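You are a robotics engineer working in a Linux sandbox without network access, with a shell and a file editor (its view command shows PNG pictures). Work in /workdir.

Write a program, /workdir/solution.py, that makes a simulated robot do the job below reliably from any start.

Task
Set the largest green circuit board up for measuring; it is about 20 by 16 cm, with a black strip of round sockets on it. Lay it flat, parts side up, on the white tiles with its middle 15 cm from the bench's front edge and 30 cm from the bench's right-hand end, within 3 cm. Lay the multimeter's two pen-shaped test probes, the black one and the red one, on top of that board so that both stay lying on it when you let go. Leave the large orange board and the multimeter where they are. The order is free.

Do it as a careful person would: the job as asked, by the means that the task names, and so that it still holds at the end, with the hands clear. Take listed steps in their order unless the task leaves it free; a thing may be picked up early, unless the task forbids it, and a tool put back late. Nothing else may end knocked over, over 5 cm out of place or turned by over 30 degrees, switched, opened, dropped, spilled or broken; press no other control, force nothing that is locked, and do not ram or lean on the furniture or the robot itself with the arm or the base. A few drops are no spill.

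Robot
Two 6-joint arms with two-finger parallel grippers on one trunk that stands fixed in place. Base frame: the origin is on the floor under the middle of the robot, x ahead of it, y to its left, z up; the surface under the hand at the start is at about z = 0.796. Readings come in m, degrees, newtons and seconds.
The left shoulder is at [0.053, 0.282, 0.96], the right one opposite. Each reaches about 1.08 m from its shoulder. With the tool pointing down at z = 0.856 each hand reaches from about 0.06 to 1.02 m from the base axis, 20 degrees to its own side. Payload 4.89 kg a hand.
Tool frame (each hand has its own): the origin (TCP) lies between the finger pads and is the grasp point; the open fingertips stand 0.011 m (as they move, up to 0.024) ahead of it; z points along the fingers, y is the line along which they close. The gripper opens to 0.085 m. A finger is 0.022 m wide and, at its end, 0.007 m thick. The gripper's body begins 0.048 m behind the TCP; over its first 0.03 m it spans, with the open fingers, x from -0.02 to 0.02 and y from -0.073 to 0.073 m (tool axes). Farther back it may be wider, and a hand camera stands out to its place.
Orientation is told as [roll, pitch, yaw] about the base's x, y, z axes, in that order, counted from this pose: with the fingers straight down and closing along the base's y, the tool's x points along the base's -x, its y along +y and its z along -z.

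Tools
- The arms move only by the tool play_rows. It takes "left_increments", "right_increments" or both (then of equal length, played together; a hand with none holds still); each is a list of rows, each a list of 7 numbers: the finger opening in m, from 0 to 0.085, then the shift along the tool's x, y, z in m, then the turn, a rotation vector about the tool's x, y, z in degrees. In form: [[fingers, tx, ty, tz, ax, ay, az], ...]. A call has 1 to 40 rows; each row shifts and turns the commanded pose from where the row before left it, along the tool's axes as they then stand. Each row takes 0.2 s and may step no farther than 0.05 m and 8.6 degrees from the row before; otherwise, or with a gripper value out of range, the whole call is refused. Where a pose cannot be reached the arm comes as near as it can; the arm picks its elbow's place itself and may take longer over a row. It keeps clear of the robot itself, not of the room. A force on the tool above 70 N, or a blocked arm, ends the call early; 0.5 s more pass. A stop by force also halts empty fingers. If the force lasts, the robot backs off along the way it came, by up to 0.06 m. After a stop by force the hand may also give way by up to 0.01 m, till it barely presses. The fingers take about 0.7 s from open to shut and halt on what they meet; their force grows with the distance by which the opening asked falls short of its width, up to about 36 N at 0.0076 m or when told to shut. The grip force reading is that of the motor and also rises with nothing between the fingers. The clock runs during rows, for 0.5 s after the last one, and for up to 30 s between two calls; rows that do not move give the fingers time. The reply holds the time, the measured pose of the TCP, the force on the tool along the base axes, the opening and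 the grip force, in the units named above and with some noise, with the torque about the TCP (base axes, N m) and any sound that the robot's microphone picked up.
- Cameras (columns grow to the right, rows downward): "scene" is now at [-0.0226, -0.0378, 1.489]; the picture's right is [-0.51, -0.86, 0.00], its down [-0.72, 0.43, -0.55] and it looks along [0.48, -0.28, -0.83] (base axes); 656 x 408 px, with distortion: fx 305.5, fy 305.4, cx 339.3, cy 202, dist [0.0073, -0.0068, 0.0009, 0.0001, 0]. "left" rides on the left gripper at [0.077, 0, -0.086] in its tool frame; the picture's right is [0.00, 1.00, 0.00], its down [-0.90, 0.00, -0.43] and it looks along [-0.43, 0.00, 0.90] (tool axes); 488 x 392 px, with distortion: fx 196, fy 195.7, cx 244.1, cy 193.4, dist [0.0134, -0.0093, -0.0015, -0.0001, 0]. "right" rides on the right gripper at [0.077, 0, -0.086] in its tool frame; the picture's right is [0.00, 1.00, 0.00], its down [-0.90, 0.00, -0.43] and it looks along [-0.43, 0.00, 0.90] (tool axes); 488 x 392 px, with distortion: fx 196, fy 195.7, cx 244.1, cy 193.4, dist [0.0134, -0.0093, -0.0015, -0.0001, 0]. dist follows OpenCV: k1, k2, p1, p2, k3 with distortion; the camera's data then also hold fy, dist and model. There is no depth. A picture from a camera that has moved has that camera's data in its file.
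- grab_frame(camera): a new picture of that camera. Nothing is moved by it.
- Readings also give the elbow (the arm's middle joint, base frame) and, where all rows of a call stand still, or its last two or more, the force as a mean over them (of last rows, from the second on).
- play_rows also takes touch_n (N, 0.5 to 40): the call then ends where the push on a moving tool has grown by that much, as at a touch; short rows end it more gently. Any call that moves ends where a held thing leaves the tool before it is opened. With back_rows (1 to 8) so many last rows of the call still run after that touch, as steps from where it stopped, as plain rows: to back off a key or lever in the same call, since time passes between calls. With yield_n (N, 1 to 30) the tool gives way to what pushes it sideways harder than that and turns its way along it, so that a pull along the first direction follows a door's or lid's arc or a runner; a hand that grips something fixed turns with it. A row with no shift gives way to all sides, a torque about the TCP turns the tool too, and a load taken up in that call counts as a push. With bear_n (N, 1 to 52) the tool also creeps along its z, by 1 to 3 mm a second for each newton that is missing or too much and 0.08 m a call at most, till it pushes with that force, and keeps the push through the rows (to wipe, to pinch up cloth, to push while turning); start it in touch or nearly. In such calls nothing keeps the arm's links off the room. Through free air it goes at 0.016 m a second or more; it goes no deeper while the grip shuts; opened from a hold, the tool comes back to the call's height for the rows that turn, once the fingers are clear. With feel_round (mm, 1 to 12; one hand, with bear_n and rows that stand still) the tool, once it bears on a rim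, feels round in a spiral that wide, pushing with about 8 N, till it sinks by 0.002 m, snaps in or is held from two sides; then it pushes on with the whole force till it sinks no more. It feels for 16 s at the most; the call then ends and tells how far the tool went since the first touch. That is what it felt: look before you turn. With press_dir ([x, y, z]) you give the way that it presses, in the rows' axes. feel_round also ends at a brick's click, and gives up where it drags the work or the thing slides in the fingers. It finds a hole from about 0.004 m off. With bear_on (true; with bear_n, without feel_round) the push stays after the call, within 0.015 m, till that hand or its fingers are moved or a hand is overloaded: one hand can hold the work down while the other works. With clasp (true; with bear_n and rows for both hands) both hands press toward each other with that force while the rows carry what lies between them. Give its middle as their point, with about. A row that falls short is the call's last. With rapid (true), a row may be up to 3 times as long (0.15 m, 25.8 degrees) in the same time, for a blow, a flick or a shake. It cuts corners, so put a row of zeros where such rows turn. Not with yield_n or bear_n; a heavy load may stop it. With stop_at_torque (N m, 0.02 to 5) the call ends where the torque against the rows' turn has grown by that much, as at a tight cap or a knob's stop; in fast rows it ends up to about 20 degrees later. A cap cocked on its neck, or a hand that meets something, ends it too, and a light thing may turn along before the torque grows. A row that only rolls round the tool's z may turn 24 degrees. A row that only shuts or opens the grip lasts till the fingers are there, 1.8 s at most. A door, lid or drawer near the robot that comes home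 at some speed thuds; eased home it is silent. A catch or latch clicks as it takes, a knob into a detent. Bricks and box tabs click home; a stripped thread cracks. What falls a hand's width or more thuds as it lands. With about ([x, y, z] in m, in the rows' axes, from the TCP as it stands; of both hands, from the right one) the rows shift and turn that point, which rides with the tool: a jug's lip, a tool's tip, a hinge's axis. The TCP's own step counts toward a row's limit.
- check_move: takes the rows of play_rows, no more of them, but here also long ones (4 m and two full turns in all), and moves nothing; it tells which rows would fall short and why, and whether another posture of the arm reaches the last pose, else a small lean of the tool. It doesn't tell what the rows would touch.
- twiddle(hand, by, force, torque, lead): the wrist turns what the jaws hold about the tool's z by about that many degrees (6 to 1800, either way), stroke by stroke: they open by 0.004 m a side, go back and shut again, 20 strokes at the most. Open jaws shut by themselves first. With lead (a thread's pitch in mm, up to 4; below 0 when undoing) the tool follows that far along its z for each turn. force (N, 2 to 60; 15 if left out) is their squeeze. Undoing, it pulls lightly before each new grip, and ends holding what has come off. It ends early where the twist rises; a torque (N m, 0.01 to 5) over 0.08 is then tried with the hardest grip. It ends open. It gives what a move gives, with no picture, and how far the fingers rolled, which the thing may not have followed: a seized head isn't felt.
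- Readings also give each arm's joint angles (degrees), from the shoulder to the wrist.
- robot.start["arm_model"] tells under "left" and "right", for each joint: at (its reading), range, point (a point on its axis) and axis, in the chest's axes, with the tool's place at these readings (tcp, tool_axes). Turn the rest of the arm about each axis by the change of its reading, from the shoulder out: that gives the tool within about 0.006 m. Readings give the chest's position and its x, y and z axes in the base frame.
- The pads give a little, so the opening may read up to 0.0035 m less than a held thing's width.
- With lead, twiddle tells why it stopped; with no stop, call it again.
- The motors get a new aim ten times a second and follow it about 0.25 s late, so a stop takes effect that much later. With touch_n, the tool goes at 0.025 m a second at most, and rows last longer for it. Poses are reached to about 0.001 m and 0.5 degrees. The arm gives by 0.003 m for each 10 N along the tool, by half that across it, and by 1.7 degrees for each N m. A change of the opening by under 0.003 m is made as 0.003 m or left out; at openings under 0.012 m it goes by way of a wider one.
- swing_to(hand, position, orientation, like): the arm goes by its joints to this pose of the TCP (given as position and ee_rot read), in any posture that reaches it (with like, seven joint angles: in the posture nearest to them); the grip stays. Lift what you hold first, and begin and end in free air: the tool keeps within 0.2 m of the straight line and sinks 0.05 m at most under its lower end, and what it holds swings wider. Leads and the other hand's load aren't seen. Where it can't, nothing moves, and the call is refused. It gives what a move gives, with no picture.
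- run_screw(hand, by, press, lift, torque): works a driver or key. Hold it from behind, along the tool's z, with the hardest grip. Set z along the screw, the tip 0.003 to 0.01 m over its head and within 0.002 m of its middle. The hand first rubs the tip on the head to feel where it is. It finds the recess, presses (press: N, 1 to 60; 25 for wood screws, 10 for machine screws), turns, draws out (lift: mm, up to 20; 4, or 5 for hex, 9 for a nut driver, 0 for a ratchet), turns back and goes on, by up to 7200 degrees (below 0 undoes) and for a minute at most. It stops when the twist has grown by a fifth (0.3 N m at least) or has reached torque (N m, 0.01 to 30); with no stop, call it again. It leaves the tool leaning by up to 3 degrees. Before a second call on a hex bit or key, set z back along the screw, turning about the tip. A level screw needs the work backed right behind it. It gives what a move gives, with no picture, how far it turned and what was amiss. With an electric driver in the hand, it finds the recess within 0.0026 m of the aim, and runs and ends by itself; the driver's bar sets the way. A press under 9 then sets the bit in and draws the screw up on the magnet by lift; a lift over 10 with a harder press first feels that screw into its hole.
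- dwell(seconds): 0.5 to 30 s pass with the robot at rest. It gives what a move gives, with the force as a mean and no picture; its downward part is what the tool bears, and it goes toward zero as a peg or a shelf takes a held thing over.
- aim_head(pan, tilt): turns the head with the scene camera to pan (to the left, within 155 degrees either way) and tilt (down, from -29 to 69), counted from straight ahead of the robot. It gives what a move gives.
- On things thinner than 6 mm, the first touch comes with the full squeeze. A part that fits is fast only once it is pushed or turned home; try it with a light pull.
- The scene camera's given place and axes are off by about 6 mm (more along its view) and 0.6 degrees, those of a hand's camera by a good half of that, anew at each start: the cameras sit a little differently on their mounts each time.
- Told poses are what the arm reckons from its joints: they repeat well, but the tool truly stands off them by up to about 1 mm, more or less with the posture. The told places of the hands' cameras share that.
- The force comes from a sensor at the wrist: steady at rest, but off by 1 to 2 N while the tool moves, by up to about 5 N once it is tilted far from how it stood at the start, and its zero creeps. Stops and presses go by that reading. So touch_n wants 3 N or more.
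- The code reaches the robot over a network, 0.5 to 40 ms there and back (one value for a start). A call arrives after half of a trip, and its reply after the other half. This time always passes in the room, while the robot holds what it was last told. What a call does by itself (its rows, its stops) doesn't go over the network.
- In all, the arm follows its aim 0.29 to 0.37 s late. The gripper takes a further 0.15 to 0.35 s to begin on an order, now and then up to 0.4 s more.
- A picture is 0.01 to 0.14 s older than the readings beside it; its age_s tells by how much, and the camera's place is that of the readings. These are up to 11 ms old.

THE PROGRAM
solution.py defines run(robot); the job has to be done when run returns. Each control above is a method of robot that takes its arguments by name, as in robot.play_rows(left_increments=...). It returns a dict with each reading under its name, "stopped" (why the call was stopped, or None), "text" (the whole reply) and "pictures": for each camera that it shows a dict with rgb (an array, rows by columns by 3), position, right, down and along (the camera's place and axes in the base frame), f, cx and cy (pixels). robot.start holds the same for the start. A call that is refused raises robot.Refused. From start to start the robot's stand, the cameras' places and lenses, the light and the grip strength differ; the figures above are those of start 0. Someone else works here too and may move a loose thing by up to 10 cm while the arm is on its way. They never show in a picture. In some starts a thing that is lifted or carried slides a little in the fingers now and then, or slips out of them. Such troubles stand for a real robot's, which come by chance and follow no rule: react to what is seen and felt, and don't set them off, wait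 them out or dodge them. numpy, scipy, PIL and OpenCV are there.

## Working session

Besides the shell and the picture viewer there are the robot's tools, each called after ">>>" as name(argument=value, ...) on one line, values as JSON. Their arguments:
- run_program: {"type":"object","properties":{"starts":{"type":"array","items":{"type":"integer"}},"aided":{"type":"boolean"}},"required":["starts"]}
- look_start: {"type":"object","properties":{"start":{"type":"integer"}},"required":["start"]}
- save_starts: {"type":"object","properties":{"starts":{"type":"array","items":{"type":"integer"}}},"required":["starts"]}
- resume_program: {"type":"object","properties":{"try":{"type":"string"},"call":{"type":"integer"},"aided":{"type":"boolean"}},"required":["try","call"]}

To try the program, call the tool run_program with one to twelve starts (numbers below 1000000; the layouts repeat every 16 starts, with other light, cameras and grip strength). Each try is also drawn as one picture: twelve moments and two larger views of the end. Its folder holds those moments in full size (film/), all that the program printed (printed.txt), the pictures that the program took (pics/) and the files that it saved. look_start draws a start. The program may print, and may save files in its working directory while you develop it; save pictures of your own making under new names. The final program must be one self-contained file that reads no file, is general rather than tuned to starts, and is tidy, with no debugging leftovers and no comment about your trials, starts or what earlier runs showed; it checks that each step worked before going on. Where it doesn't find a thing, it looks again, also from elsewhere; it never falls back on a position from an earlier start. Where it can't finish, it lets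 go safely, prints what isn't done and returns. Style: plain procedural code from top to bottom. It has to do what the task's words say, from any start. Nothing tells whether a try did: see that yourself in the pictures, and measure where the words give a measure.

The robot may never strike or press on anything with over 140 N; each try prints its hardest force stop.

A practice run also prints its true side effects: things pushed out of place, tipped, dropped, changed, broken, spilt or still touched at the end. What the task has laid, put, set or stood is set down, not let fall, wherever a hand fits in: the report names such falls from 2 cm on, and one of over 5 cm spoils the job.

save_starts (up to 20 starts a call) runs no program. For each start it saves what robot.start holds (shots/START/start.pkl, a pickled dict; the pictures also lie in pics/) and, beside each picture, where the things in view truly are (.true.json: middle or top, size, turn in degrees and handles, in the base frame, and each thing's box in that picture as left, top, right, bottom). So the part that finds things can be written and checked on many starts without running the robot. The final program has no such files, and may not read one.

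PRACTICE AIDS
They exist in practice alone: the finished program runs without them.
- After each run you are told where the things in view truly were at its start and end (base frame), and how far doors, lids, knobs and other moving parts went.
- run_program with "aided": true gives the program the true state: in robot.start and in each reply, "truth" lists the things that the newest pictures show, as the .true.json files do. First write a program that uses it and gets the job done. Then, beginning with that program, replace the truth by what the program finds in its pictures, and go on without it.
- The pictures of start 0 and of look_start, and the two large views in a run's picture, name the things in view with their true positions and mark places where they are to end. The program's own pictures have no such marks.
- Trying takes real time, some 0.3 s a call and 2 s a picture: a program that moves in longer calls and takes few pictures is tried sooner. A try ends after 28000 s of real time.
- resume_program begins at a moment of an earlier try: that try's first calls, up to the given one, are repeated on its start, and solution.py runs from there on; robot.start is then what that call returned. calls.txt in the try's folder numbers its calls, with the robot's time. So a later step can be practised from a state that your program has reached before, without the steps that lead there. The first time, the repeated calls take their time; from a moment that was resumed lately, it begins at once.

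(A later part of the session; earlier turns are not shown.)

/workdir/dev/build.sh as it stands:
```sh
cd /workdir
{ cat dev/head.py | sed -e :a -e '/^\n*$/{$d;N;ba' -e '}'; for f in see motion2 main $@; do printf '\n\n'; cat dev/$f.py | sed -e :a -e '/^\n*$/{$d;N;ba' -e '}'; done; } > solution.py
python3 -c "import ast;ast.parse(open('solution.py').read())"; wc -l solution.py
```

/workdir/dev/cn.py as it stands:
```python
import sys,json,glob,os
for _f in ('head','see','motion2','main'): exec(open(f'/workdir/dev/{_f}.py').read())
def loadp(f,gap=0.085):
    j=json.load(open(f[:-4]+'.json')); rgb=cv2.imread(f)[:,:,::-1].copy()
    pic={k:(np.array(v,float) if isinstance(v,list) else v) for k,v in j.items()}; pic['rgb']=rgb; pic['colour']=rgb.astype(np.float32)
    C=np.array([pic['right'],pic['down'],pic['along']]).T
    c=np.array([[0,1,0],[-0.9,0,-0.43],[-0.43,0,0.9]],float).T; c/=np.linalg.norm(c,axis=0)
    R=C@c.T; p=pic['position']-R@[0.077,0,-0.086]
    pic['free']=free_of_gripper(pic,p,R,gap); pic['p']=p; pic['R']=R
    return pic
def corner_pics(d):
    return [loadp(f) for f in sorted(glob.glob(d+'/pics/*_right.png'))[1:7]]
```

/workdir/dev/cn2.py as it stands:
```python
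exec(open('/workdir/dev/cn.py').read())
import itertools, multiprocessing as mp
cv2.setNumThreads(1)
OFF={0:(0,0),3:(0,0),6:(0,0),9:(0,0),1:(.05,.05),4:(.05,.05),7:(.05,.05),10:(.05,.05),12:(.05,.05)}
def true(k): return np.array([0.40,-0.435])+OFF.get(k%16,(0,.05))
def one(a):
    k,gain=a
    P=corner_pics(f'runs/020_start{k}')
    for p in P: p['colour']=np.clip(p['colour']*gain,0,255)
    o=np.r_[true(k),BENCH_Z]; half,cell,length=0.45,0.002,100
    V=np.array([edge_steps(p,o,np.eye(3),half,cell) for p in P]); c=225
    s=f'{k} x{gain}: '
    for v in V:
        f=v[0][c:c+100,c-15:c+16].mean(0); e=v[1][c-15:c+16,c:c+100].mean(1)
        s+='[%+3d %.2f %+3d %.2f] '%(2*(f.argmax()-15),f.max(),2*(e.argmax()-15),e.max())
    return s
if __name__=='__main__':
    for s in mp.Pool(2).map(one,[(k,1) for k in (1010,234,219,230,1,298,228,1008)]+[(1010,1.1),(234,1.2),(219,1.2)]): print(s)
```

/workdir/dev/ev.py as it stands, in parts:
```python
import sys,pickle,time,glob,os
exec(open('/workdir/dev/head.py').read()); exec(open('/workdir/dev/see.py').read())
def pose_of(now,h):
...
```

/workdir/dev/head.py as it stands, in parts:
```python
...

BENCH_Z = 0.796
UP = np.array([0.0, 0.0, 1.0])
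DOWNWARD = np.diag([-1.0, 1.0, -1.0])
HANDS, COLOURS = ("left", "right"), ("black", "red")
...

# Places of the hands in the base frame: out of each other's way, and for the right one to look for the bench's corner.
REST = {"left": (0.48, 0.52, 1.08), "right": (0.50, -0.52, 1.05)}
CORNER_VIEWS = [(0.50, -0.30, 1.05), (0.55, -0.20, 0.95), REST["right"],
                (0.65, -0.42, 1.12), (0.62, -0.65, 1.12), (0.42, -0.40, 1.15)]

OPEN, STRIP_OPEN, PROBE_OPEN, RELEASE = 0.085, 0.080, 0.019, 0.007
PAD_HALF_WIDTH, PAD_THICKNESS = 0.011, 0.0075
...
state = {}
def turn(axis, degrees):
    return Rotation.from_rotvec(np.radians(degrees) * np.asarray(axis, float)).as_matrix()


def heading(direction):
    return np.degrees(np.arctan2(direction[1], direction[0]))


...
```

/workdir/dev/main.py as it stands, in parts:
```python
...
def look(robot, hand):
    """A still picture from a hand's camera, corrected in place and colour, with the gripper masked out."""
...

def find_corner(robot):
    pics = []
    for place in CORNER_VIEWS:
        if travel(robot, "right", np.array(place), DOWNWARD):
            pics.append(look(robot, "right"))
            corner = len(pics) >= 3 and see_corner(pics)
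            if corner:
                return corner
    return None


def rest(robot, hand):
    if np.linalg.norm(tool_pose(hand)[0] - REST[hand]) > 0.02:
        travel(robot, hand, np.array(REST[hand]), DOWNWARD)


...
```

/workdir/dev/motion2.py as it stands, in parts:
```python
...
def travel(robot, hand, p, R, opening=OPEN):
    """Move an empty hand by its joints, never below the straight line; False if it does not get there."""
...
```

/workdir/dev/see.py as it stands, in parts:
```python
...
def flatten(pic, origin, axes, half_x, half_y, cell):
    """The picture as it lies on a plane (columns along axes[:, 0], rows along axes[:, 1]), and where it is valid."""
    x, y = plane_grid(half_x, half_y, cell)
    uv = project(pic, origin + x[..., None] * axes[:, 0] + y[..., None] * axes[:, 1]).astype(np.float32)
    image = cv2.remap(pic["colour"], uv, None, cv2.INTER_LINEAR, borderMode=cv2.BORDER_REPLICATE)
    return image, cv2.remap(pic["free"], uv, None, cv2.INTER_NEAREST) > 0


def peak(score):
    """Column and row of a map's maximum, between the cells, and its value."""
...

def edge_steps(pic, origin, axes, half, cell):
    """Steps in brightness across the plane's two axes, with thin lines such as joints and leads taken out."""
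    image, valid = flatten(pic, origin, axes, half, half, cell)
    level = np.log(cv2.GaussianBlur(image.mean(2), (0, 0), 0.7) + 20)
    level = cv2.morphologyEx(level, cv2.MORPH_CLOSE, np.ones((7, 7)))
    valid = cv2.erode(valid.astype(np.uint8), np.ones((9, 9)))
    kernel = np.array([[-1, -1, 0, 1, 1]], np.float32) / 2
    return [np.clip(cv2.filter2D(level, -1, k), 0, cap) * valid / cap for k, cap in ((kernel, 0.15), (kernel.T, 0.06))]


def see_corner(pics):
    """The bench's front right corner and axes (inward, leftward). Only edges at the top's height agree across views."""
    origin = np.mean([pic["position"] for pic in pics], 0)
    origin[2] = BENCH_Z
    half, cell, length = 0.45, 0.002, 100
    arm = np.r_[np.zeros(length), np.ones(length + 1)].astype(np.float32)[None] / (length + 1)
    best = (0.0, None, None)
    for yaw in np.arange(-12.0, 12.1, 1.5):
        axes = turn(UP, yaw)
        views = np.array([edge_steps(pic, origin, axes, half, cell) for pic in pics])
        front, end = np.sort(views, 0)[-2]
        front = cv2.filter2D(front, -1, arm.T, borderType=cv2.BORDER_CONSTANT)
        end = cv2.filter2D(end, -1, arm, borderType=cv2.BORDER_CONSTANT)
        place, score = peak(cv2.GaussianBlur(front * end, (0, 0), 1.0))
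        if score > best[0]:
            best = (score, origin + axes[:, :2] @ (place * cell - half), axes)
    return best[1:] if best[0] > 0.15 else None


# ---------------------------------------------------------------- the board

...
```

```bash
cd /workdir; python3 - <<'E'
def sub(f,a,b):
    s=open(f).read(); assert s.count(a)==1,(f,a,s.count(a)); open(f,'w').write(s.replace(a,b))
sub('dev/head.py','''# Places of the hands in the base frame: out of each other's way, and for the right one to look for the bench's corner.
REST = {"left": (0.48, 0.52, 1.08), "right": (0.50, -0.52, 1.05)}
CORNER_VIEWS = [(0.50, -0.30, 1.05), (0.55, -0.20, 0.95), REST["right"],
                (0.65, -0.42, 1.12), (0.62, -0.65, 1.12), (0.42, -0.40, 1.15)]
''','''# Places of the hands in the base frame: out of each other's way, and (with heading and lean) to look for the corner.
REST = {"left": (0.48, 0.52, 1.08), "right": (0.50, -0.52, 1.05)}
CORNER_VIEWS = [("right", (0.30, -0.46, 1.10), 15, 10), ("right", (0.37, -0.52, 0.96), 40, 25),
                ("right", REST["right"], 0, 0), ("left", (0.45, -0.18, 1.05), 0, 0),
                ("left", (0.38, -0.14, 0.98), -30, 5), ("left", (0.55, -0.10, 1.12), -15, 0)]
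''')
sub('dev/see.py','''"""The bench's front right corner and axes (inward, leftward). Only edges at the top's height agree across views."""
    origin = np.mean([pic["position"] for pic in pics], 0)
    origin[2] = BENCH_Z
''','''"""The best fit of the bench's front right corner: its score, and its place with the axes inward and leftward.

    Of all edges in the pictures, only those at the top's height fall on the same line in two views."""
    origin = np.r_[np.mean([pic["position"] for pic in pics], 0)[:2], BENCH_Z]
''')
sub('dev/see.py','best = (0.0, None, None)\n    for yaw in np.arange(-12.0','best = (0.0, None)\n    for yaw in np.arange(-12.0')
sub('dev/see.py','''            best = (score, origin + axes[:, :2] @ (place * cell - half), axes)
    return best[1:] if best[0] > 0.15 else None
''','''            best = score, (origin + axes[:, :2] @ (place * cell - half), axes)
    return best
''')
s=open('dev/main.py').read()
i=s.index('def find_corner('); j=s.index('def rest(')
s=s[:i]+'''def find_corner(robot):
    """The bench's corner and axes, or None. Where the right camera shows it poorly, the left one looks too."""
    pics, score, corner = [], 0.0, None
    for hand, place, yaw, lean in CORNER_VIEWS:
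        if travel(robot, hand, np.array(place), turn(UP, yaw) @ turn([0, 1, 0], -lean) @ DOWNWARD):
            pics.append(look(robot, hand))
        if len(pics) >= 3:
            score, corner = see_corner(pics)
        if score > 0.5:
            break
    return corner if score > 0.15 else None


'''+s[j:]
open('dev/main.py','w').write(s)
E
cat > dev/cn3.py <<'E'
exec(open('/workdir/dev/cn2.py').read().split('def one')[0])
def one(a):
    k,gain=a
    P=corner_pics(f'runs/020_start{k}')
    for p in P: p['colour']=np.clip(p['colour']*gain,0,255)
    s=f'{k} x{gain}: '
    for c in ((1,2,5),(1,3,5),(0,1,2,5)):
        sc,(o,a)=see_corner([P[i] for i in c]); e=(o+a@[0.15,0.30,0])[:2]-true(k)-[0.15,0.30]
        s+='[%.2f %+.1f %+.1f yaw %.1f] '%(sc,*(1000*e),heading(a[:,0]))
    return s
if __name__=='__main__':
    for s in mp.Pool(2).map(one,[(k,1) for k in (1010,234,219,230,1,298,228,1008)]+[(1010,1.1),(234,1.2),(219,1.2),(230,0.6)]): print(s)
E
time python3 dev/cn3.py
```

```text
1010 x1: [0.10 +139.4 -321.5 yaw 3.0] [0.09 +140.6 -321.9 yaw 3.0] [0.13 +213.3 -386.5 yaw -12.0] 
234 x1: [0.79 -0.4 -7.3 yaw 0.0] [0.75 -0.9 -7.8 yaw 0.0] [0.87 -1.0 -7.3 yaw 0.0] 
219 x1: [0.95 +0.8 -9.9 yaw 0.0] [0.95 +0.6 -9.8 yaw 0.0] [0.97 +1.0 -9.1 yaw 0.0] 
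230 x1: [0.96 -4.3 -5.7 yaw 0.0] [0.95 -4.4 -5.4 yaw 0.0] [0.96 -4.4 -5.7 yaw 0.0] 
1 x1: [0.89 -3.2 -9.3 yaw 0.0] [0.90 -2.9 -8.6 yaw 0.0] [0.94 -4.1 -9.2 yaw 0.0] 
298 x1: [0.94 -2.0 -11.3 yaw 0.0] [0.95 -1.9 -11.3 yaw 0.0] [0.95 -1.7 -11.1 yaw 0.0] 
228 x1: [0.93 -8.1 -6.0 yaw 0.0] [0.94 -8.1 -6.0 yaw 0.0] [0.96 -7.8 -6.0 yaw 0.0] 
1008 x1: [0.96 +0.4 -3.9 yaw 0.0] [0.96 +0.3 -4.1 yaw 0.0] [0.98 +0.5 -3.9 yaw 0.0] 
1010 x1.1: [0.09 +139.5 -321.4 yaw 3.0] [0.09 +140.6 -321.8 yaw 3.0] [0.13 +213.3 -386.5 yaw -12.0] 
234 x1.2: [0.67 -44.8 -8.3 yaw 0.0] [0.17 -3.2 -8.9 yaw 0.0] [0.67 -44.7 -8.3 yaw 0.0] 
219 x1.2: [0.83 -0.3 -11.3 yaw 0.0] [0.81 -0.3 -11.6 yaw 0.0] [0.85 +0.0 -11.3 yaw 0.0] 
230 x0.6: [0.95 -4.3 -5.6 yaw 0.0] [0.94 -4.4 -5.3 yaw 0.0] [0.95 -4.4 -5.6 yaw 0.0] 
real	0m28.870s
user	0m47.348s
sys	0m9.082s
```

```bash
cd /workdir; cat > dev/cn4.py <<'E'
exec(open('/workdir/dev/cn2.py').read().split('def one')[0])
from scipy.ndimage import maximum_filter1d, gaussian_filter1d
def lines(step, valid, K, cap):
    # step: gradient along axis 1 ; arm along axis 0
    length=100
    arm=(np.r_[np.zeros(length), np.ones(length + 1)].astype(np.float32) / (length + 1))[:,None]
    f=cv2.filter2D(np.clip(step/cap,0,1)*valid,-1,arm,borderType=cv2.BORDER_CONSTANT)/np.maximum(cv2.filter2D(valid,-1,arm,borderType=cv2.BORDER_CONSTANT),0.5)
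    inside=np.roll(maximum_filter1d(f,29,axis=1),-21,1)
    return gaussian_filter1d(maximum_filter1d(np.maximum(f-K*inside,0),3,axis=1),1.5,axis=1)
def maps(pic,o,K,caps):
    image, valid = flatten(pic, o, np.eye(3), 0.45,0.45,0.002)
    level = np.log(cv2.GaussianBlur(image.mean(2), (0, 0), 0.7) + 20)
    level = cv2.morphologyEx(level, cv2.MORPH_CLOSE, np.ones((7, 7)))
    valid = cv2.erode(valid.astype(np.uint8), np.ones((9, 9))).astype(np.float32)
    k = np.array([[-1, -1, 0, 1, 1]], np.float32) / 2
    return lines(cv2.filter2D(level,-1,k),valid,K,caps[0]), lines(cv2.filter2D(level.T.copy(),-1,k),valid.T.copy(),K,caps[1]).T
def one(a):
    k,gain=a
    P=corner_pics(f'runs/020_start{k}')
    for p in P: p['colour']=np.clip(p['colour']*gain,0,255)
    s=f'{k} x{gain}: '; o=np.r_[true(k),BENCH_Z]
    for K,caps in ((1.5,(0.1,0.06)),):
        M=np.array([maps(p,o,K,caps) for p in P])
        for c in ((1,2,5),(0,1,2,5),(0,1,2,3,5)):
          for mode in (0,1):
            m=M[list(c)]; f,e=(m.mean(0) if mode else np.sort(m,0)[-2]); S=cv2.GaussianBlur(f*e,(0,0),1.0)
            w=S[215:236,215:236].copy(); pl,sc=peak(w); S[213:238,213:238]=0; pf,sf=peak(S)
            s+='[%.2f/%.2f %+3.0f %+3.0f] '%(sc,sf,*(2*(pl-10)))
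    return s
if __name__=='__main__':
    for s in mp.Pool(2).map(one,[(k,1) for k in (1010,234,219,230,1,298,228,1008)]+[(1010,1.05),(1010,1.1),(234,1.1),(234,1.2),(234,1.3),(219,1.2),(219,1.4),(230,0.6),(230,1.6),(228,1.4),(298,1.3),(1,1.4),(1008,1.7)]): print(s)
E
time python3 dev/cn4.py
```

```text
1010 x1: [0.18/0.03  -9  -3] [0.17/0.02  -9  -4] [0.18/0.05  -9  -3] [0.13/0.02  -9  -4] [0.19/0.05  -9  -3] [0.11/0.02  -9  -4] 
234 x1: [0.67/0.06  +0  -7] [0.66/0.08  -0  -7] [0.68/0.08  -0  -7] [0.57/0.06  -0  -7] [0.70/0.16  +0  -7] [0.60/0.07  -0  -7] 
219 x1: [0.40/0.17  +1  -9] [0.44/0.15  +1 -10] [0.43/0.19  +2  -8] [0.41/0.12  +1  -8] [0.43/0.28  +2  -8] [0.36/0.15  +1  -8] 
230 x1: [0.43/0.17  -4  -5] [0.42/0.10  -4  -5] [0.43/0.17  -4  -5] [0.38/0.10  -4  -5] [0.43/0.18  -4  -5] [0.34/0.11  -4  -5] 
1 x1: [0.57/0.07  -2  -9] [0.57/0.07  -3  -8] [0.61/0.07  -5  -9] [0.57/0.06  -4  -8] [0.61/0.12  -5  -9] [0.53/0.06  -3  -8] 
298 x1: [0.27/0.13  -2 -11] [0.32/0.10  -1 -11] [0.37/0.18  -0  -8] [0.30/0.09  -1  -9] [0.38/0.19  -1 -13] [0.29/0.09  -1 -10] 
228 x1: [0.46/0.05  -7  -6] [0.46/0.06  -8  -6] [0.48/0.07  -7  -5] [0.46/0.05  -8  -5] [0.48/0.13  -7  -5] [0.40/0.06  -8  -6] 
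1008 x1: [0.51/0.14  -0  -4] [0.52/0.09  +0  -4] [0.51/0.14  +0  -4] [0.49/0.08  +1  -3] [0.51/0.18  +0  -4] [0.47/0.09  +1  -3] 
1010 x1.05: [0.06/0.04 -10  -3] [0.07/0.05 -10  -5] [0.09/0.07 -10  -3] [0.05/0.03 -10  -5] [0.09/0.07 -10  -3] [0.04/0.03 -10  -6] 
1010 x1.1: [0.01/0.04 -13  -3] [0.02/0.05 -20  -6] [0.05/0.05 -20  -2] [0.02/0.03 -20  -6] [0.05/0.05 -20  -2] [0.02/0.02 -20  -6] 
234 x1.1: [0.78/0.03  -0  -7] [0.72/0.08  -1  -8] [0.78/0.10  -0  -7] [0.59/0.06  -1  -8] [0.79/0.17  -0  -8] [0.56/0.06  -1  -8] 
234 x1.2: [0.37/0.03  -3  -8] [0.40/0.06  -1  -8] [0.38/0.16  -3  -8] [0.32/0.07  -2  -8] [0.38/0.19  -3  -8] [0.28/0.07  -2  -8] 
234 x1.3: [0.10/0.12  -5  -8] [0.13/0.15  -1  -8] [0.20/0.20  -4  -8] [0.11/0.09  -2  -8] [0.20/0.23  -4  -8] [0.09/0.09  -2  -8] 
219 x1.2: [0.81/0.03  -0 -11] [0.68/0.03  -0 -11] [0.81/0.05  -0 -11] [0.52/0.04  -0 -11] [0.81/0.08  -0 -11] [0.57/0.03  -0 -11] 
219 x1.4: [0.19/0.16  -2 -12] [0.19/0.10  -1 -12] [0.29/0.16  -0 -12] [0.15/0.06  -1 -12] [0.33/0.24  -0 -12] [0.18/0.07  -1 -13] 
230 x0.6: [0.44/0.16  -4  -5] [0.44/0.10  -4  -5] [0.44/0.16  -4  -5] [0.39/0.10  -4  -5] [0.44/0.17  -4  -5] [0.35/0.11  -4  -5] 
230 x1.6: [0.36/0.06  -6  -8] [0.30/0.04  -6  -7] [0.36/0.06  -6  -8] [0.20/0.04  -6  -7] [0.36/0.08  -6  -8] [0.15/0.03  -6  -7] 
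228 x1.4: [0.77/0.04  -8  -7] [0.75/0.06  -9  -7] [0.77/0.06  -8  -7] [0.68/0.06  -9  -6] [0.81/0.14  -8  -9] [0.63/0.07  -9  -7] 
298 x1.3: [0.53/0.05  -5 -14] [0.39/0.05  -5 -14] [0.53/0.05  -5 -14] [0.29/0.04  -4 -14] [0.54/0.09  -5 -15] [0.25/0.04  -4 -15] 
1 x1.4: [0.66/0.03  -6 -10] [0.60/0.06  -5 -10] [0.66/0.03  -6 -10] [0.44/0.04  -5 -10] [0.77/0.10  -3 -10] [0.48/0.04  -4 -10] 
1008 x1.7: [0.77/0.05  -0  -5] [0.78/0.04  -0  -5] [0.77/0.08  -0  -5] [0.62/0.04  +0  -5] [0.80/0.08  -0  -5] [0.65/0.03  -0  -5] 
real	0m5.538s
user	0m8.663s
sys	0m0.946s
```

```bash
cd /workdir; python3 - <<'E'
s=open('dev/cn4.py').read()
s=s.replace("""    inside=np.roll(maximum_filter1d(f,29,axis=1),-21,1)
""","""    g=cv2.filter2D(np.clip(step/cap,-1,1)*valid,-1,arm,borderType=cv2.BORDER_CONSTANT)/np.maximum(cv2.filter2D(valid,-1,arm,borderType=cv2.BORDER_CONSTANT),0.5)
    inside=np.maximum(cv2.filter2D(g,-1,np.r_[np.zeros(40),np.ones(31)/3].astype(np.float32)[None]),0)
""").replace("((1.5,(0.1,0.06)),)","((1.0,(0.1,0.06)),(0.5,(0.1,0.06)),(1.0,(0.1,0.1)),(1.0,(0.06,0.06)))").replace("((1,2,5),(0,1,2,5),(0,1,2,3,5))","((1,2,5),)").replace("(0,1):","(1,):")
open('dev/cn4.py','w').write(s)
E
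time python3 dev/cn4.py
```

```text
1010 x1: [0.18/0.08  -9  -4] [0.19/0.09  -9  -4] [0.13/0.05  -9  -4] [0.28/0.11  -9  -4] 
234 x1: [0.81/0.13  +0  -7] [0.84/0.14  +0  -7] [0.80/0.09  +0  -7] [0.83/0.17  +1  -7] 
219 x1: [0.76/0.16  +1  -8] [0.83/0.19  +1  -9] [0.76/0.09  +1  -9] [0.74/0.16  +2  -8] 
230 x1: [0.59/0.16  -3  -5] [0.74/0.17  -4  -5] [0.60/0.12  -4  -5] [0.49/0.24  -3  -4] 
1 x1: [0.82/0.16  -3  -8] [0.85/0.16  -3  -8] [0.81/0.11  -2  -8] [0.82/0.21  -2  -8] 
298 x1: [0.56/0.15  -1 -10] [0.73/0.15  -1 -11] [0.56/0.09  -1 -11] [0.56/0.19  +0 -10] 
228 x1: [0.77/0.19  -7  -5] [0.83/0.19  -7  -6] [0.77/0.14  -7  -6] [0.76/0.24  -6  -5] 
1008 x1: [0.56/0.14  +1  -3] [0.72/0.15  +1  -3] [0.59/0.12  +1  -3] [0.46/0.19  +2  -3] 
1010 x1.05: [0.07/0.05 -10  -5] [0.07/0.08 -10  -5] [0.04/0.03 -10  -6] [0.11/0.08 -10  -5] 
1010 x1.1: [0.02/0.04 -20  -6] [0.02/0.06 -20  -6] [0.01/0.03 -20  -6] [0.03/0.04 -20  -6] 
234 x1.1: [0.74/0.12  -1  -8] [0.75/0.12  -1  -8] [0.69/0.09  -1  -8] [0.81/0.16  -1  -8] 
234 x1.2: [0.40/0.10  -1  -8] [0.41/0.16  -1  -8] [0.35/0.08  -1  -8] [0.55/0.15  -1  -8] 
234 x1.3: [0.13/0.13  -1  -8] [0.13/0.22  -1  -8] [0.10/0.10  -1  -8] [0.22/0.10  -1  -8] 
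219 x1.2: [0.69/0.08  -0 -11] [0.70/0.08  -0 -11] [0.62/0.05  -0 -11] [0.73/0.13  -0 -11] 
219 x1.4: [0.19/0.10  -1 -12] [0.19/0.16  -1 -12] [0.13/0.07  -1 -12] [0.27/0.05  -1 -12] 
230 x0.6: [0.60/0.15  -4  -5] [0.74/0.16  -4  -5] [0.61/0.10  -4  -5] [0.51/0.22  -3  -5] 
230 x1.6: [0.30/0.05  -6  -7] [0.31/0.11  -6  -7] [0.23/0.04  -6  -6] [0.35/0.08  -6  -7] 
228 x1.4: [0.79/0.18  -9  -7] [0.80/0.18  -9  -7] [0.72/0.13  -9  -7] [0.81/0.23  -8  -7] 
298 x1.3: [0.30/0.07  -5 -14] [0.36/0.13  -5 -14] [0.26/0.04  -5 -14] [0.42/0.11  -5 -14] 
1 x1.4: [0.60/0.16  -4  -9] [0.62/0.16  -5 -10] [0.54/0.11  -4  -9] [0.70/0.22  -4  -9] 
1008 x1.7: [0.83/0.14  +0  -4] [0.85/0.14  -0  -5] [0.75/0.12  +0  -5] [0.84/0.19  +0  -4] 
real	0m22.534s
user	0m37.541s
sys	0m1.746s
```

```bash
cd /workdir; python3 - <<'E'
s=open('dev/see.py').read()
i=s.index('def edge_steps('); j=s.index('# ---------------------------------------------------------------- the board')
s=s[:i]+'''def edge_scores(level, valid):
    """For each cell, how clearly an edge runs down the column from there, with evenly bright bench to its right."""
    step = cv2.filter2D(level, -1, np.array([[-5.0, -5.0, 0.0, 5.0, 5.0]]))
    arm = np.r_[np.zeros(100), np.ones(101)][:, None] / 101
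    rise, change, seen = (cv2.filter2D(m * valid, -1, arm, borderType=cv2.BORDER_CONSTANT)
                          for m in (np.clip(step, 0, 1), np.clip(step, -1, 1), 1))
    rise_beyond = cv2.filter2D(change, -1, np.r_[np.zeros(40), np.ones(31) / 3][None])
    score = np.maximum(rise - np.maximum(rise_beyond, 0), 0) / np.maximum(seen, 0.5)
    return cv2.GaussianBlur(cv2.dilate(score, np.ones((1, 3))), (0, 0), 1.5)


def see_corner(pics):
    """The best fit of the bench's front right corner: its score, and its place with the axes inward and leftward.

    Of all edges in the pictures, only those at the top's height fall on the same line in every view."""
    origin = np.r_[np.mean([pic["position"] for pic in pics], 0)[:2], BENCH_Z]
    half, cell, best = 0.45, 0.002, (0.0, None)
    for yaw in np.arange(-12.0, 12.1, 1.5):
        axes, front, end = turn(UP, yaw), 0.0, 0.0
        for pic in pics:
            image, valid = flatten(pic, origin - EDGE_ROUNDING * UP, axes, half, half, cell)
            level = np.log(cv2.GaussianBlur(image.mean(2), (0, 0), 0.7) + 20)
            level = cv2.morphologyEx(level, cv2.MORPH_CLOSE, np.ones((7, 7)))  # takes out joints and leads
            valid = cv2.erode(valid.astype(np.float32), np.ones((9, 9)))
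            front, end = front + edge_scores(level, valid), end + edge_scores(level.T, valid.T).T
        place, score = peak(front * end / len(pics) ** 2)
        if score > best[0]:
            best = score, (origin + axes[:, :2] @ (place * cell - half), axes)
    return best


'''+s[j:]
open('dev/see.py','w').write(s)
s=open('dev/head.py').read()
s=s.replace('BENCH_Z = 0.796\n','BENCH_Z, EDGE_ROUNDING = 0.796, 0.005\n')
i=s.index('CORNER_VIEWS'); j=s.index('OPEN, STRIP_OPEN')
s=s[:i]+'''CORNER_VIEWS = {"right": [((0.30, -0.46, 1.10), 15, 10), ((0.37, -0.52, 0.96), 40, 25), (REST["right"], 0, 0)],
                "left": [((0.35, -0.14, 1.05), -10, 0), ((0.43, -0.20, 0.98), 0, 0), ((0.52, -0.18, 1.10), 0, 0)]}

'''+s[j:]
open('dev/head.py','w').write(s)
s=open('dev/main.py').read()
i=s.index('def find_corner('); j=s.index('def rest(')
s=s[:i]+'''def find_corner(robot):
    """The bench's corner and axes, or None. If the right camera shows it poorly, the left one looks too."""
    best = 0.1, None
    for hand, views in CORNER_VIEWS.items():
        pics = []
        for place, yaw, lean in views:
            travel(robot, hand, np.array(place), turn(UP, yaw) @ turn([0, 1, 0], -lean) @ DOWNWARD)
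            pics.append(look(robot, hand))
        best = max(best, see_corner(pics), key=lambda fit: fit[0])
        if best[0] > 0.35:
            break
    return best[1]


'''+s[j:]
open('dev/main.py','w').write(s)
s=open('dev/cn3.py').read().replace("((1,2,5),(1,3,5),(0,1,2,5))","((1,2,5),)").replace("(230,0.6)]","(230,0.6),(298,1.3),(234,1.3)]")
open('dev/cn3.py','w').write(s)
E
time python3 dev/cn3.py
cat > dev/coll.py <<'E'
def run(robot):
    state.update(now=robot.start, model=robot.start["arm_model"], opening=dict.fromkeys(HANDS, OPEN), cameras={})
    for hand, views in CORNER_VIEWS.items():
        pics = []
        for place, yaw, lean in views:
            if not travel(robot, hand, np.array(place), turn(UP, yaw) @ turn([0, 1, 0], -lean) @ DOWNWARD): print("no", place)
            pics.append(look(robot, hand))
        s, (o, a) = see_corner(pics); print(hand, round(float(s), 2), (o + a @ [0.15, 0.3, 0]).round(4)[:2], heading(a[:, 0]).round(1))
E
sh dev/build.sh coll
```

```text
1010 x1: [0.16 -7.3 -0.7 yaw 0.0] 
234 x1: [0.79 +2.7 -4.7 yaw 0.0] 
219 x1: [0.81 +2.9 -6.6 yaw 0.0] 
230 x1: [0.64 -2.1 -3.1 yaw 0.0] 
1 x1: [0.79 -0.1 -5.5 yaw 0.0] 
298 x1: [0.59 +1.1 -8.5 yaw 0.0] 
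228 x1: [0.81 -4.8 -3.3 yaw 0.0] 
1008 x1: [0.63 +2.7 -1.6 yaw 0.0] 
1010 x1.1: [0.06 +165.2 -559.2 yaw 3.0] 
234 x1.2: [0.34 +1.9 -5.1 yaw 0.0] 
219 x1.2: [0.66 +1.3 -8.4 yaw 0.0] 
230 x0.6: [0.65 -2.1 -3.2 yaw 0.0] 
298 x1.3: [0.30 -3.4 -11.0 yaw 0.0] 
234 x1.3: [0.11 -41.3 -5.5 yaw 0.0] 
919 solution.py
real	0m23.363s
user	0m37.027s
sys	0m3.402s
```

>>> run_program(starts=[1010,258,297,230,261,272], aided=true)

```text
start 1010: the program ran to its end; ended at 27 s after 18 calls; force stops 0; side effects: none; picture: runs/021_start1010/film.png
truly, at the start (base frame, m): green main board middle [0.95, 0.03, 0.834], turned -93.0 degrees; tiled bench top [0.838, 0.355, 0.796], turned -90.0 degrees; black test probe middle [0.683, 0.101, 0.802], turned 91.0 degrees; red test probe middle [0.719, 0.086, 0.802], turned 87.0 degrees; black test lead middle [0.688, -0.208, 0.799]; blue test lead middle [0.715, -0.213, 0.799]; multimeter range dial middle [0.813, -0.303, 0.838], turned to 0.0 degrees (shut -120.0, open 80.0)
truly, at the end (base frame, m): green main board middle [0.95, 0.03, 0.834], turned -93.0 degrees; tiled bench top [0.838, 0.355, 0.796], turned -90.0 degrees; black test probe middle [0.683, 0.101, 0.802], turned 91.0 degrees; red test probe middle [0.719, 0.086, 0.802], turned 87.0 degrees; black test lead middle [0.688, -0.208, 0.799]; blue test lead middle [0.715, -0.213, 0.799]; phone middle [0.578, -0.838, 0.849], turned -31.0 degrees; multimeter range dial middle [0.813, -0.303, 0.838], turned to 0.0 degrees (shut -120.0, open 80.0); multimeter zero knob middle [0.838, -0.346, 0.838], turned to -60.0 degrees (shut -90.0, open 90.0)
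truly, parts that move: multimeter range dial turns from -120 (shut) to 80 (open) degrees: 0 at the start, 0 to 0 on the way, 0 at the end; multimeter zero knob turns from -90 (shut) to 90 (open) degrees: -60 at the start, -60 to -60 on the way, -60 at the end
right 0.17 [ 0.5423 -0.0844] 0.0
left 0.25 [ 0.5491 -0.0968] 0.0

start 258: the program ran to its end; ended at 28 s after 18 calls; force stops 0; side effects: none; picture: runs/021_start258/film.png
truly, at the start (base frame, m): green main board middle [0.95, 0.03, 0.834], turned -93.0 degrees; tiled bench top [0.838, 0.355, 0.796], turned -90.0 degrees; black test probe middle [0.683, 0.101, 0.802], turned 91.0 degrees; red test probe middle [0.719, 0.086, 0.802], turned 87.0 degrees; black test lead middle [0.688, -0.208, 0.799]; blue test lead middle [0.715, -0.213, 0.799]; multimeter range dial middle [0.813, -0.303, 0.838], turned to 0.0 degrees (shut -120.0, open 80.0); multimeter zero knob middle [0.837, -0.346, 0.838], turned to -60.0 degrees (shut -90.0, open 90.0); green multimeter middle [0.851, -0.32, 0.819], turned -96.0 degrees; solder spool middle [0.921, -0.146, 0.822], turned -65.0 degrees; desoldering pump plunger middle [0.939, -0.261, 0.817], slid to -0.0 (shut 0.0, open 0.085); black and yellow screwdriver middle [1.008, -0.193, 0.811], turned -3.0 degrees; red long-nose pliers middle [1.017, -0.213, 0.805], turned -14.0 degrees; red long-nose pliers handle middle [1.013, -0.176, 0.805], turned to 18.0 degrees (shut 0.0, open 18.0); blue nippers middle [1.037, -0.258, 0.827], turned -113.0 degrees; orange plastic pick middle [1.019, -0.335, 0.801], turned -114.0 degrees
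truly, at the end (base frame, m): green main board middle [0.95, 0.03, 0.834], turned -93.0 degrees; tiled bench top [0.838, 0.355, 0.796], turned -90.0 degrees; black test probe middle [0.683, 0.101, 0.802], turned 91.0 degrees; red test probe middle [0.719, 0.086, 0.802], turned 87.0 degrees; black test lead middle [0.688, -0.208, 0.799]; blue test lead middle [0.715, -0.213, 0.799]; phone middle [0.578, -0.838, 0.849], turned -31.0 degrees; multimeter range dial middle [0.813, -0.303, 0.838], turned to 0.0 degrees (shut -120.0, open 80.0); multimeter zero knob middle [0.837, -0.346, 0.838], turned to -60.0 degrees (shut -90.0, open 90.0)
truly, parts that move: multimeter range dial turns from -120 (shut) to 80 (open) degrees: 0 at the start, 0 to 0 on the way, 0 at the end; multimeter zero knob turns from -90 (shut) to 90 (open) degrees: -60 at the start, -60 to -60 on the way, -60 at the end; desoldering pump plunger slides from 0 (shut) to 85 (open) mm: -0 at the start, -0 to -0 on the way, -0 at the end; red long-nose pliers handle turns from 0 (shut) to 18 (open) degrees: 18 at the start, 18 to 18 on the way, 18 at the end
right 0.71 [ 0.5558 -0.0928] 0.0
left 0.48 [ 0.5522 -0.096 ] 0.0

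start 297: the program ran to its end; ended at 27 s after 18 calls; force stops 0; side effects: none; picture: runs/021_start297/film.png
truly, at the start (base frame, m): green main board middle [0.95, -0.02, 0.834], turned -93.0 degrees; tiled bench top [0.838, 0.305, 0.796], turned -90.0 degrees; black test probe middle [0.683, 0.051, 0.802], turned 91.0 degrees; red test probe middle [0.719, 0.036, 0.802], turned 87.0 degrees; black test lead middle [0.688, -0.258, 0.799]; blue test lead middle [0.715, -0.263, 0.799]; multimeter range dial middle [0.813, -0.353, 0.838], turned to 0.0 degrees (shut -120.0, open 80.0); multimeter zero knob middle [0.837, -0.396, 0.838], turned to -60.0 degrees (shut -90.0, open 90.0); green multimeter middle [0.851, -0.37, 0.819], turned -96.0 degrees; solder spool middle [0.921, -0.196, 0.822], turned -65.0 degrees; desoldering pump plunger middle [0.939, -0.311, 0.817], slid to -0.0 (shut 0.0, open 0.085)
truly, at the end (base frame, m): green main board middle [0.95, -0.02, 0.834], turned -93.0 degrees; tiled bench top [0.838, 0.305, 0.796], turned -90.0 degrees; black test probe middle [0.683, 0.051, 0.802], turned 91.0 degrees; red test probe middle [0.719, 0.036, 0.802], turned 87.0 degrees; black test lead middle [0.688, -0.258, 0.799]; blue test lead middle [0.715, -0.263, 0.799]; multimeter range dial middle [0.813, -0.353, 0.838], turned to 0.0 degrees (shut -120.0, open 80.0); multimeter zero knob middle [0.837, -0.396, 0.838], turned to -60.0 degrees (shut -90.0, open 90.0); phone middle [0.578, -0.888, 0.849], turned -31.0 degrees; green multimeter middle [0.851, -0.37, 0.819], turned -96.0 degrees
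truly, parts that move: multimeter range dial turns from -120 (shut) to 80 (open) degrees: 0 at the start, 0 to 0 on the way, 0 at the end; multimeter zero knob turns from -90 (shut) to 90 (open) degrees: -60 at the start, -60 to -60 on the way, -60 at the end; desoldering pump plunger slides from 0 (shut) to 85 (open) mm: -0 at the start, -0 to -0 on the way, -0 at the end
right 0.63 [ 0.55   -0.1371] 0.0
left 0.1 [ 0.5547 -0.1744] -1.5

start 230: the program ran to its end; ended at 28 s after 18 calls; force stops 0; side effects: none; picture: runs/021_start230/film.png
truly, at the start (base frame, m): green main board middle [0.95, -0.02, 0.834], turned -93.0 degrees; tiled bench top [0.838, 0.305, 0.796], turned -90.0 degrees; black test probe middle [0.683, 0.051, 0.802], turned 91.0 degrees; red test probe middle [0.719, 0.036, 0.802], turned 87.0 degrees; black test lead middle [0.688, -0.258, 0.799]; blue test lead middle [0.715, -0.263, 0.799]; multimeter range dial middle [0.813, -0.353, 0.838], turned to 0.0 degrees (shut -120.0, open 80.0); multimeter zero knob middle [0.837, -0.396, 0.838], turned to -60.0 degrees (shut -90.0, open 90.0); green multimeter middle [0.851, -0.37, 0.819], turned -96.0 degrees; solder spool middle [0.921, -0.196, 0.822], turned -65.0 degrees; desoldering pump plunger middle [0.939, -0.311, 0.817], slid to -0.0 (shut 0.0, open 0.085); black and yellow screwdriver middle [1.008, -0.243, 0.811], turned -3.0 degrees; soldering iron cord middle [0.723, 0.502, 0.805]; blue rag middle [0.779, 0.48, 0.81], its own corners [[0.81, 0.542, 0.797], [0.895, 0.424, 0.817], [0.792, 0.455, 0.834], [0.676, 0.586, 0.8]], 27% lying open; cream power strip middle [0.859, 0.353, 0.813], turned -147.0 degrees; red long-nose pliers middle [1.017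, -0.263, 0.805], turned -14.0 degrees
truly, at the end (base frame, m): green main board middle [0.95, -0.02, 0.834], turned -93.0 degrees; tiled bench top [0.838, 0.305, 0.796], turned -90.0 degrees; black test probe middle [0.683, 0.051, 0.802], turned 91.0 degrees; red test probe middle [0.719, 0.036, 0.802], turned 87.0 degrees; black test lead middle [0.688, -0.258, 0.799]; blue test lead middle [0.715, -0.263, 0.799]; multimeter range dial middle [0.813, -0.353, 0.838], turned to 0.0 degrees (shut -120.0, open 80.0); multimeter zero knob middle [0.837, -0.396, 0.838], turned to -60.0 degrees (shut -90.0, open 90.0); phone middle [0.578, -0.888, 0.849], turned -31.0 degrees; green multimeter middle [0.851, -0.37, 0.819], turned -96.0 degrees
truly, parts that move: multimeter range dial turns from -120 (shut) to 80 (open) degrees: 0 at the start, 0 to 0 on the way, 0 at the end; multimeter zero knob turns from -90 (shut) to 90 (open) degrees: -60 at the start, -60 to -60 on the way, -60 at the end; desoldering pump plunger slides from 0 (shut) to 85 (open) mm: -0 at the start, -0 to -0 on the way, -0 at the end
right 0.63 [ 0.5476 -0.1381] 0.0
left 0.2 [ 0.5467 -0.1409] 0.0

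start 261: the program ran to its end; ended at 29 s after 18 calls; force stops 0; side effects: none; picture: runs/021_start261/film.png
truly, at the start (base frame, m): green main board middle [0.95, 0.03, 0.834], turned -93.0 degrees; tiled bench top [0.838, 0.355, 0.796], turned -90.0 degrees; black test probe middle [0.683, 0.101, 0.802], turned 91.0 degrees; red test probe middle [0.719, 0.086, 0.802], turned 87.0 degrees; black test lead middle [0.688, -0.208, 0.799]; blue test lead middle [0.715, -0.213, 0.799]; multimeter range dial middle [0.813, -0.303, 0.838], turned to 0.0 degrees (shut -120.0, open 80.0); multimeter zero knob middle [0.837, -0.346, 0.838], turned to -60.0 degrees (shut -90.0, open 90.0); green multimeter middle [0.851, -0.32, 0.819], turned -96.0 degrees; solder spool middle [0.921, -0.146, 0.822], turned -65.0 degrees; desoldering pump plunger middle [0.939, -0.261, 0.817], slid to -0.0 (shut 0.0, open 0.085); cream power strip middle [0.859, 0.403, 0.813], turned -147.0 degrees; soldering iron cord middle [0.723, 0.552, 0.805]; blue rag middle [0.779, 0.53, 0.81], its own corners [[0.81, 0.592, 0.797], [0.895, 0.474, 0.817], [0.792, 0.505, 0.834], [0.676, 0.636, 0.8]], 27% lying open; soldering iron plug middle [0.912, 0.433, 0.823], turned -147.0 degrees; black and yellow screwdriver middle [1.008, -0.193, 0.811], turned -3.0 degrees
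truly, at the end (base frame, m): green main board middle [0.95, 0.03, 0.834], turned -93.0 degrees; tiled bench top [0.838, 0.355, 0.796], turned -90.0 degrees; black test probe middle [0.683, 0.101, 0.802], turned 91.0 degrees; red test probe middle [0.719, 0.086, 0.802], turned 87.0 degrees; black test lead middle [0.688, -0.208, 0.799]; blue test lead middle [0.715, -0.213, 0.799]; phone middle [0.578, -0.838, 0.849], turned -31.0 degrees; multimeter range dial middle [0.813, -0.303, 0.838], turned to 0.0 degrees (shut -120.0, open 80.0); multimeter zero knob middle [0.837, -0.346, 0.838], turned to -60.0 degrees (shut -90.0, open 90.0)
truly, parts that move: multimeter range dial turns from -120 (shut) to 80 (open) degrees: 0 at the start, 0 to 0 on the way, 0 at the end; multimeter zero knob turns from -90 (shut) to 90 (open) degrees: -60 at the start, -60 to -60 on the way, -60 at the end; desoldering pump plunger slides from 0 (shut) to 85 (open) mm: -0 at the start, -0 to -0 on the way, -0 at the end
right 0.77 [ 0.554  -0.0863] 0.0
left 0.43 [ 0.5516 -0.0939] 0.0

start 272: the program ran to its end; ended at 27 s after 18 calls; force stops 0; side effects: none; picture: runs/021_start272/film.png
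truly, at the start (base frame, m): green main board middle [0.95, -0.02, 0.834], turned -93.0 degrees; tiled bench top [0.838, 0.305, 0.796], turned -90.0 degrees; black test probe middle [0.683, 0.051, 0.802], turned 91.0 degrees; red test probe middle [0.719, 0.036, 0.802], turned 87.0 degrees; black test lead middle [0.688, -0.258, 0.799]; blue test lead middle [0.715, -0.263, 0.799]; multimeter range dial middle [0.813, -0.353, 0.838], turned to 0.0 degrees (shut -120.0, open 80.0); multimeter zero knob middle [0.837, -0.396, 0.838], turned to -60.0 degrees (shut -90.0, open 90.0); green multimeter middle [0.851, -0.37, 0.819], turned -96.0 degrees; solder spool middle [0.921, -0.196, 0.822], turned -65.0 degrees; desoldering pump plunger middle [0.939, -0.311, 0.817], slid to -0.0 (shut 0.0, open 0.085); cream power strip middle [0.859, 0.353, 0.813], turned -147.0 degrees; soldering iron cord middle [0.723, 0.502, 0.805]
truly, at the end (base frame, m): green main board middle [0.95, -0.02, 0.834], turned -93.0 degrees; tiled bench top [0.838, 0.305, 0.796], turned -90.0 degrees; black test probe middle [0.683, 0.051, 0.802], turned 91.0 degrees; red test probe middle [0.719, 0.036, 0.802], turned 87.0 degrees; black test lead middle [0.688, -0.258, 0.799]; blue test lead middle [0.715, -0.263, 0.799]; multimeter range dial middle [0.813, -0.353, 0.838], turned to 0.0 degrees (shut -120.0, open 80.0); multimeter zero knob middle [0.837, -0.396, 0.838], turned to -60.0 degrees (shut -90.0, open 90.0); phone middle [0.578, -0.888, 0.849], turned -31.0 degrees; green multimeter middle [0.851, -0.37, 0.819], turned -96.0 degrees
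truly, parts that move: multimeter range dial turns from -120 (shut) to 80 (open) degrees: 0 at the start, 0 to 0 on the way, 0 at the end; multimeter zero knob turns from -90 (shut) to 90 (open) degrees: -60 at the start, -60 to -60 on the way, -60 at the end; desoldering pump plunger slides from 0 (shut) to 85 (open) mm: -0 at the start, -0 to -0 on the way, -0 at the end
right 0.56 [ 0.5518 -0.137 ] 0.0
left 0.2 [ 0.5481 -0.1409] 0.0
```

```bash
cd /workdir; cp dev/final_v1.py solution.py; python3 - <<'E'
s=open('dev/see.py').read()
i=s.index('def see_corner('); j=s.index('# ---------------------------------------------------------------- the board')
s=s[:i]+'''def edge_maps(pic, origin, axes, half, cell):
    """The scores for the bench's front edge and for its end, with thin lines such as joints and leads taken out."""
    image, valid = flatten(pic, origin - EDGE_ROUNDING * UP, axes, half, half, cell)
    level = np.log(cv2.GaussianBlur(image.mean(2), (0, 0), 0.7) + 20)
    level = cv2.morphologyEx(level, cv2.MORPH_CLOSE, np.ones((7, 7)))
    valid = cv2.erode(valid.astype(np.float32), np.ones((9, 9)))
    return edge_scores(level, valid), edge_scores(level.T, valid.T).T


def see_corner(series):
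    """The best fit of the bench's front right corner: its score, and its place with the axes inward and leftward.

    Only edges at the top's height fall on one line in a camera's series of views. Each is taken from its best camera."""
    origin = np.r_[np.mean([pic["position"] for pics in series for pic in pics], 0)[:2], BENCH_Z]
    half, cell, best = 0.45, 0.002, (0.0, None)
    for yaw in np.arange(-12.0, 12.1, 1.5):
        axes = turn(UP, yaw)
        maps = [np.mean([edge_maps(pic, origin, axes, half, cell) for pic in pics], 0) for pics in series]
        place, score = peak(np.max(maps, 0).prod(0))
        if score > best[0]:
            best = score, (origin + axes[:, :2] @ (place * cell - half), axes)
    return best


'''+s[j:]
open('dev/see.py','w').write(s)
s=open('dev/main.py').read()
i=s.index('def find_corner('); j=s.index('def rest(')
s=s[:i]+'''def find_corner(robot):
    """The bench's corner and axes, or None. If the right camera shows it poorly, the left one looks too."""
    series = []
    for hand, views in CORNER_VIEWS.items():
        series.append([])
        for place, yaw, lean in views:
            travel(robot, hand, np.array(place), turn(UP, yaw) @ turn([0, 1, 0], -lean) @ DOWNWARD)
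            series[-1].append(look(robot, hand))
        score, corner = see_corner(series)
        if score > 0.4:
            break
    return corner if score > 0.1 else None


'''+s[j:]
open('dev/main.py','w').write(s)
E
cat > dev/cn3.py <<'E'
exec(open('/workdir/dev/cn2.py').read().split('def one')[0])
def one(a):
    k,gr,gl=a; d=f'runs/021_start{k}'
    R=[loadp(f) for f in sorted(glob.glob(d+'/pics/*_right.png'))[1:]]; L=[loadp(f) for f in sorted(glob.glob(d+'/pics/*_left.png'))[1:]]
    for P,g in ((R,gr),(L,gl)):
        for p in P: p['colour']=np.clip(p['colour']*g,0,255)
    s=f'{k} x{gr},{gl}: '
    for c in ([R],[R,L]):
        sc,(o,a)=see_corner(c); e=(o+a@[0.15,0.30,0])[:2]-true(k)-[0.15,0.30]
        s+='[%.2f %+.1f %+.1f yaw %.1f] '%(sc,*(1000*e),heading(a[:,0]))
    return s
if __name__=='__main__':
    for s in mp.Pool(2).map(one,[(k,1,1) for k in (1010,258,297,230,261,272)]+[(1010,1.1,1),(1010,1,1.2),(1010,1.2,1),(297,1.2,1),(297,1.3,1),(297,1.2,1.2),(258,1.4,1),(258,1.5,1),(272,1.6,1),(261,1.7,1)]): print(s)
E
time python3 dev/cn3.py
```

```text
1010 x1,1: [0.17 -7.7 +0.6 yaw 0.0] [0.29 -1.1 +0.8 yaw 0.0] 
258 x1,1: [0.71 +5.8 -7.8 yaw 0.0] [0.71 +5.8 -7.8 yaw 0.0] 
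297 x1,1: [0.63 -0.0 -2.1 yaw 0.0] [0.64 +0.0 -2.2 yaw 0.0] 
230 x1,1: [0.63 -2.4 -3.1 yaw 0.0] [0.63 -2.5 -3.1 yaw 0.0] 
261 x1,1: [0.77 +4.0 -1.3 yaw 0.0] [0.76 +4.1 -1.4 yaw 0.0] 
272 x1,1: [0.56 +1.8 -2.0 yaw 0.0] [0.57 +1.8 -2.1 yaw 0.0] 
1010 x1.1,1: [0.06 +165.4 -561.0 yaw 3.0] [0.26 -0.9 -11.9 yaw 0.0] 
1010 x1,1.2: [0.17 -7.7 +0.6 yaw 0.0] [0.27 -1.8 +0.8 yaw 0.0] 
1010 x1.2,1: [0.06 +165.5 -561.2 yaw 3.0] [0.26 -0.9 -11.9 yaw 0.0] 
297 x1.2,1: [0.64 -0.5 -3.1 yaw 0.0] [0.64 -0.5 -3.2 yaw 0.0] 
297 x1.3,1: [0.40 -1.1 -3.1 yaw 0.0] [0.40 -1.2 -3.0 yaw 0.0] 
297 x1.2,1.2: [0.64 -0.5 -3.1 yaw 0.0] [0.64 -0.5 -3.2 yaw 0.0] 
258 x1.4,1: [0.29 +3.0 -10.2 yaw 0.0] [0.47 +2.3 -11.1 yaw 0.0] 
258 x1.5,1: [0.13 +2.6 -11.3 yaw 0.0] [0.47 +2.3 -11.1 yaw 0.0] 
272 x1.6,1: [0.15 -0.5 -3.5 yaw 0.0] [0.20 -1.9 -5.9 yaw 0.0] 
261 x1.7,1: [0.10 +2.2 -3.7 yaw 0.0] [0.44 +1.6 -9.0 yaw 0.0] 
real	1m18.616s
user	2m20.263s
sys	0m13.933s
```

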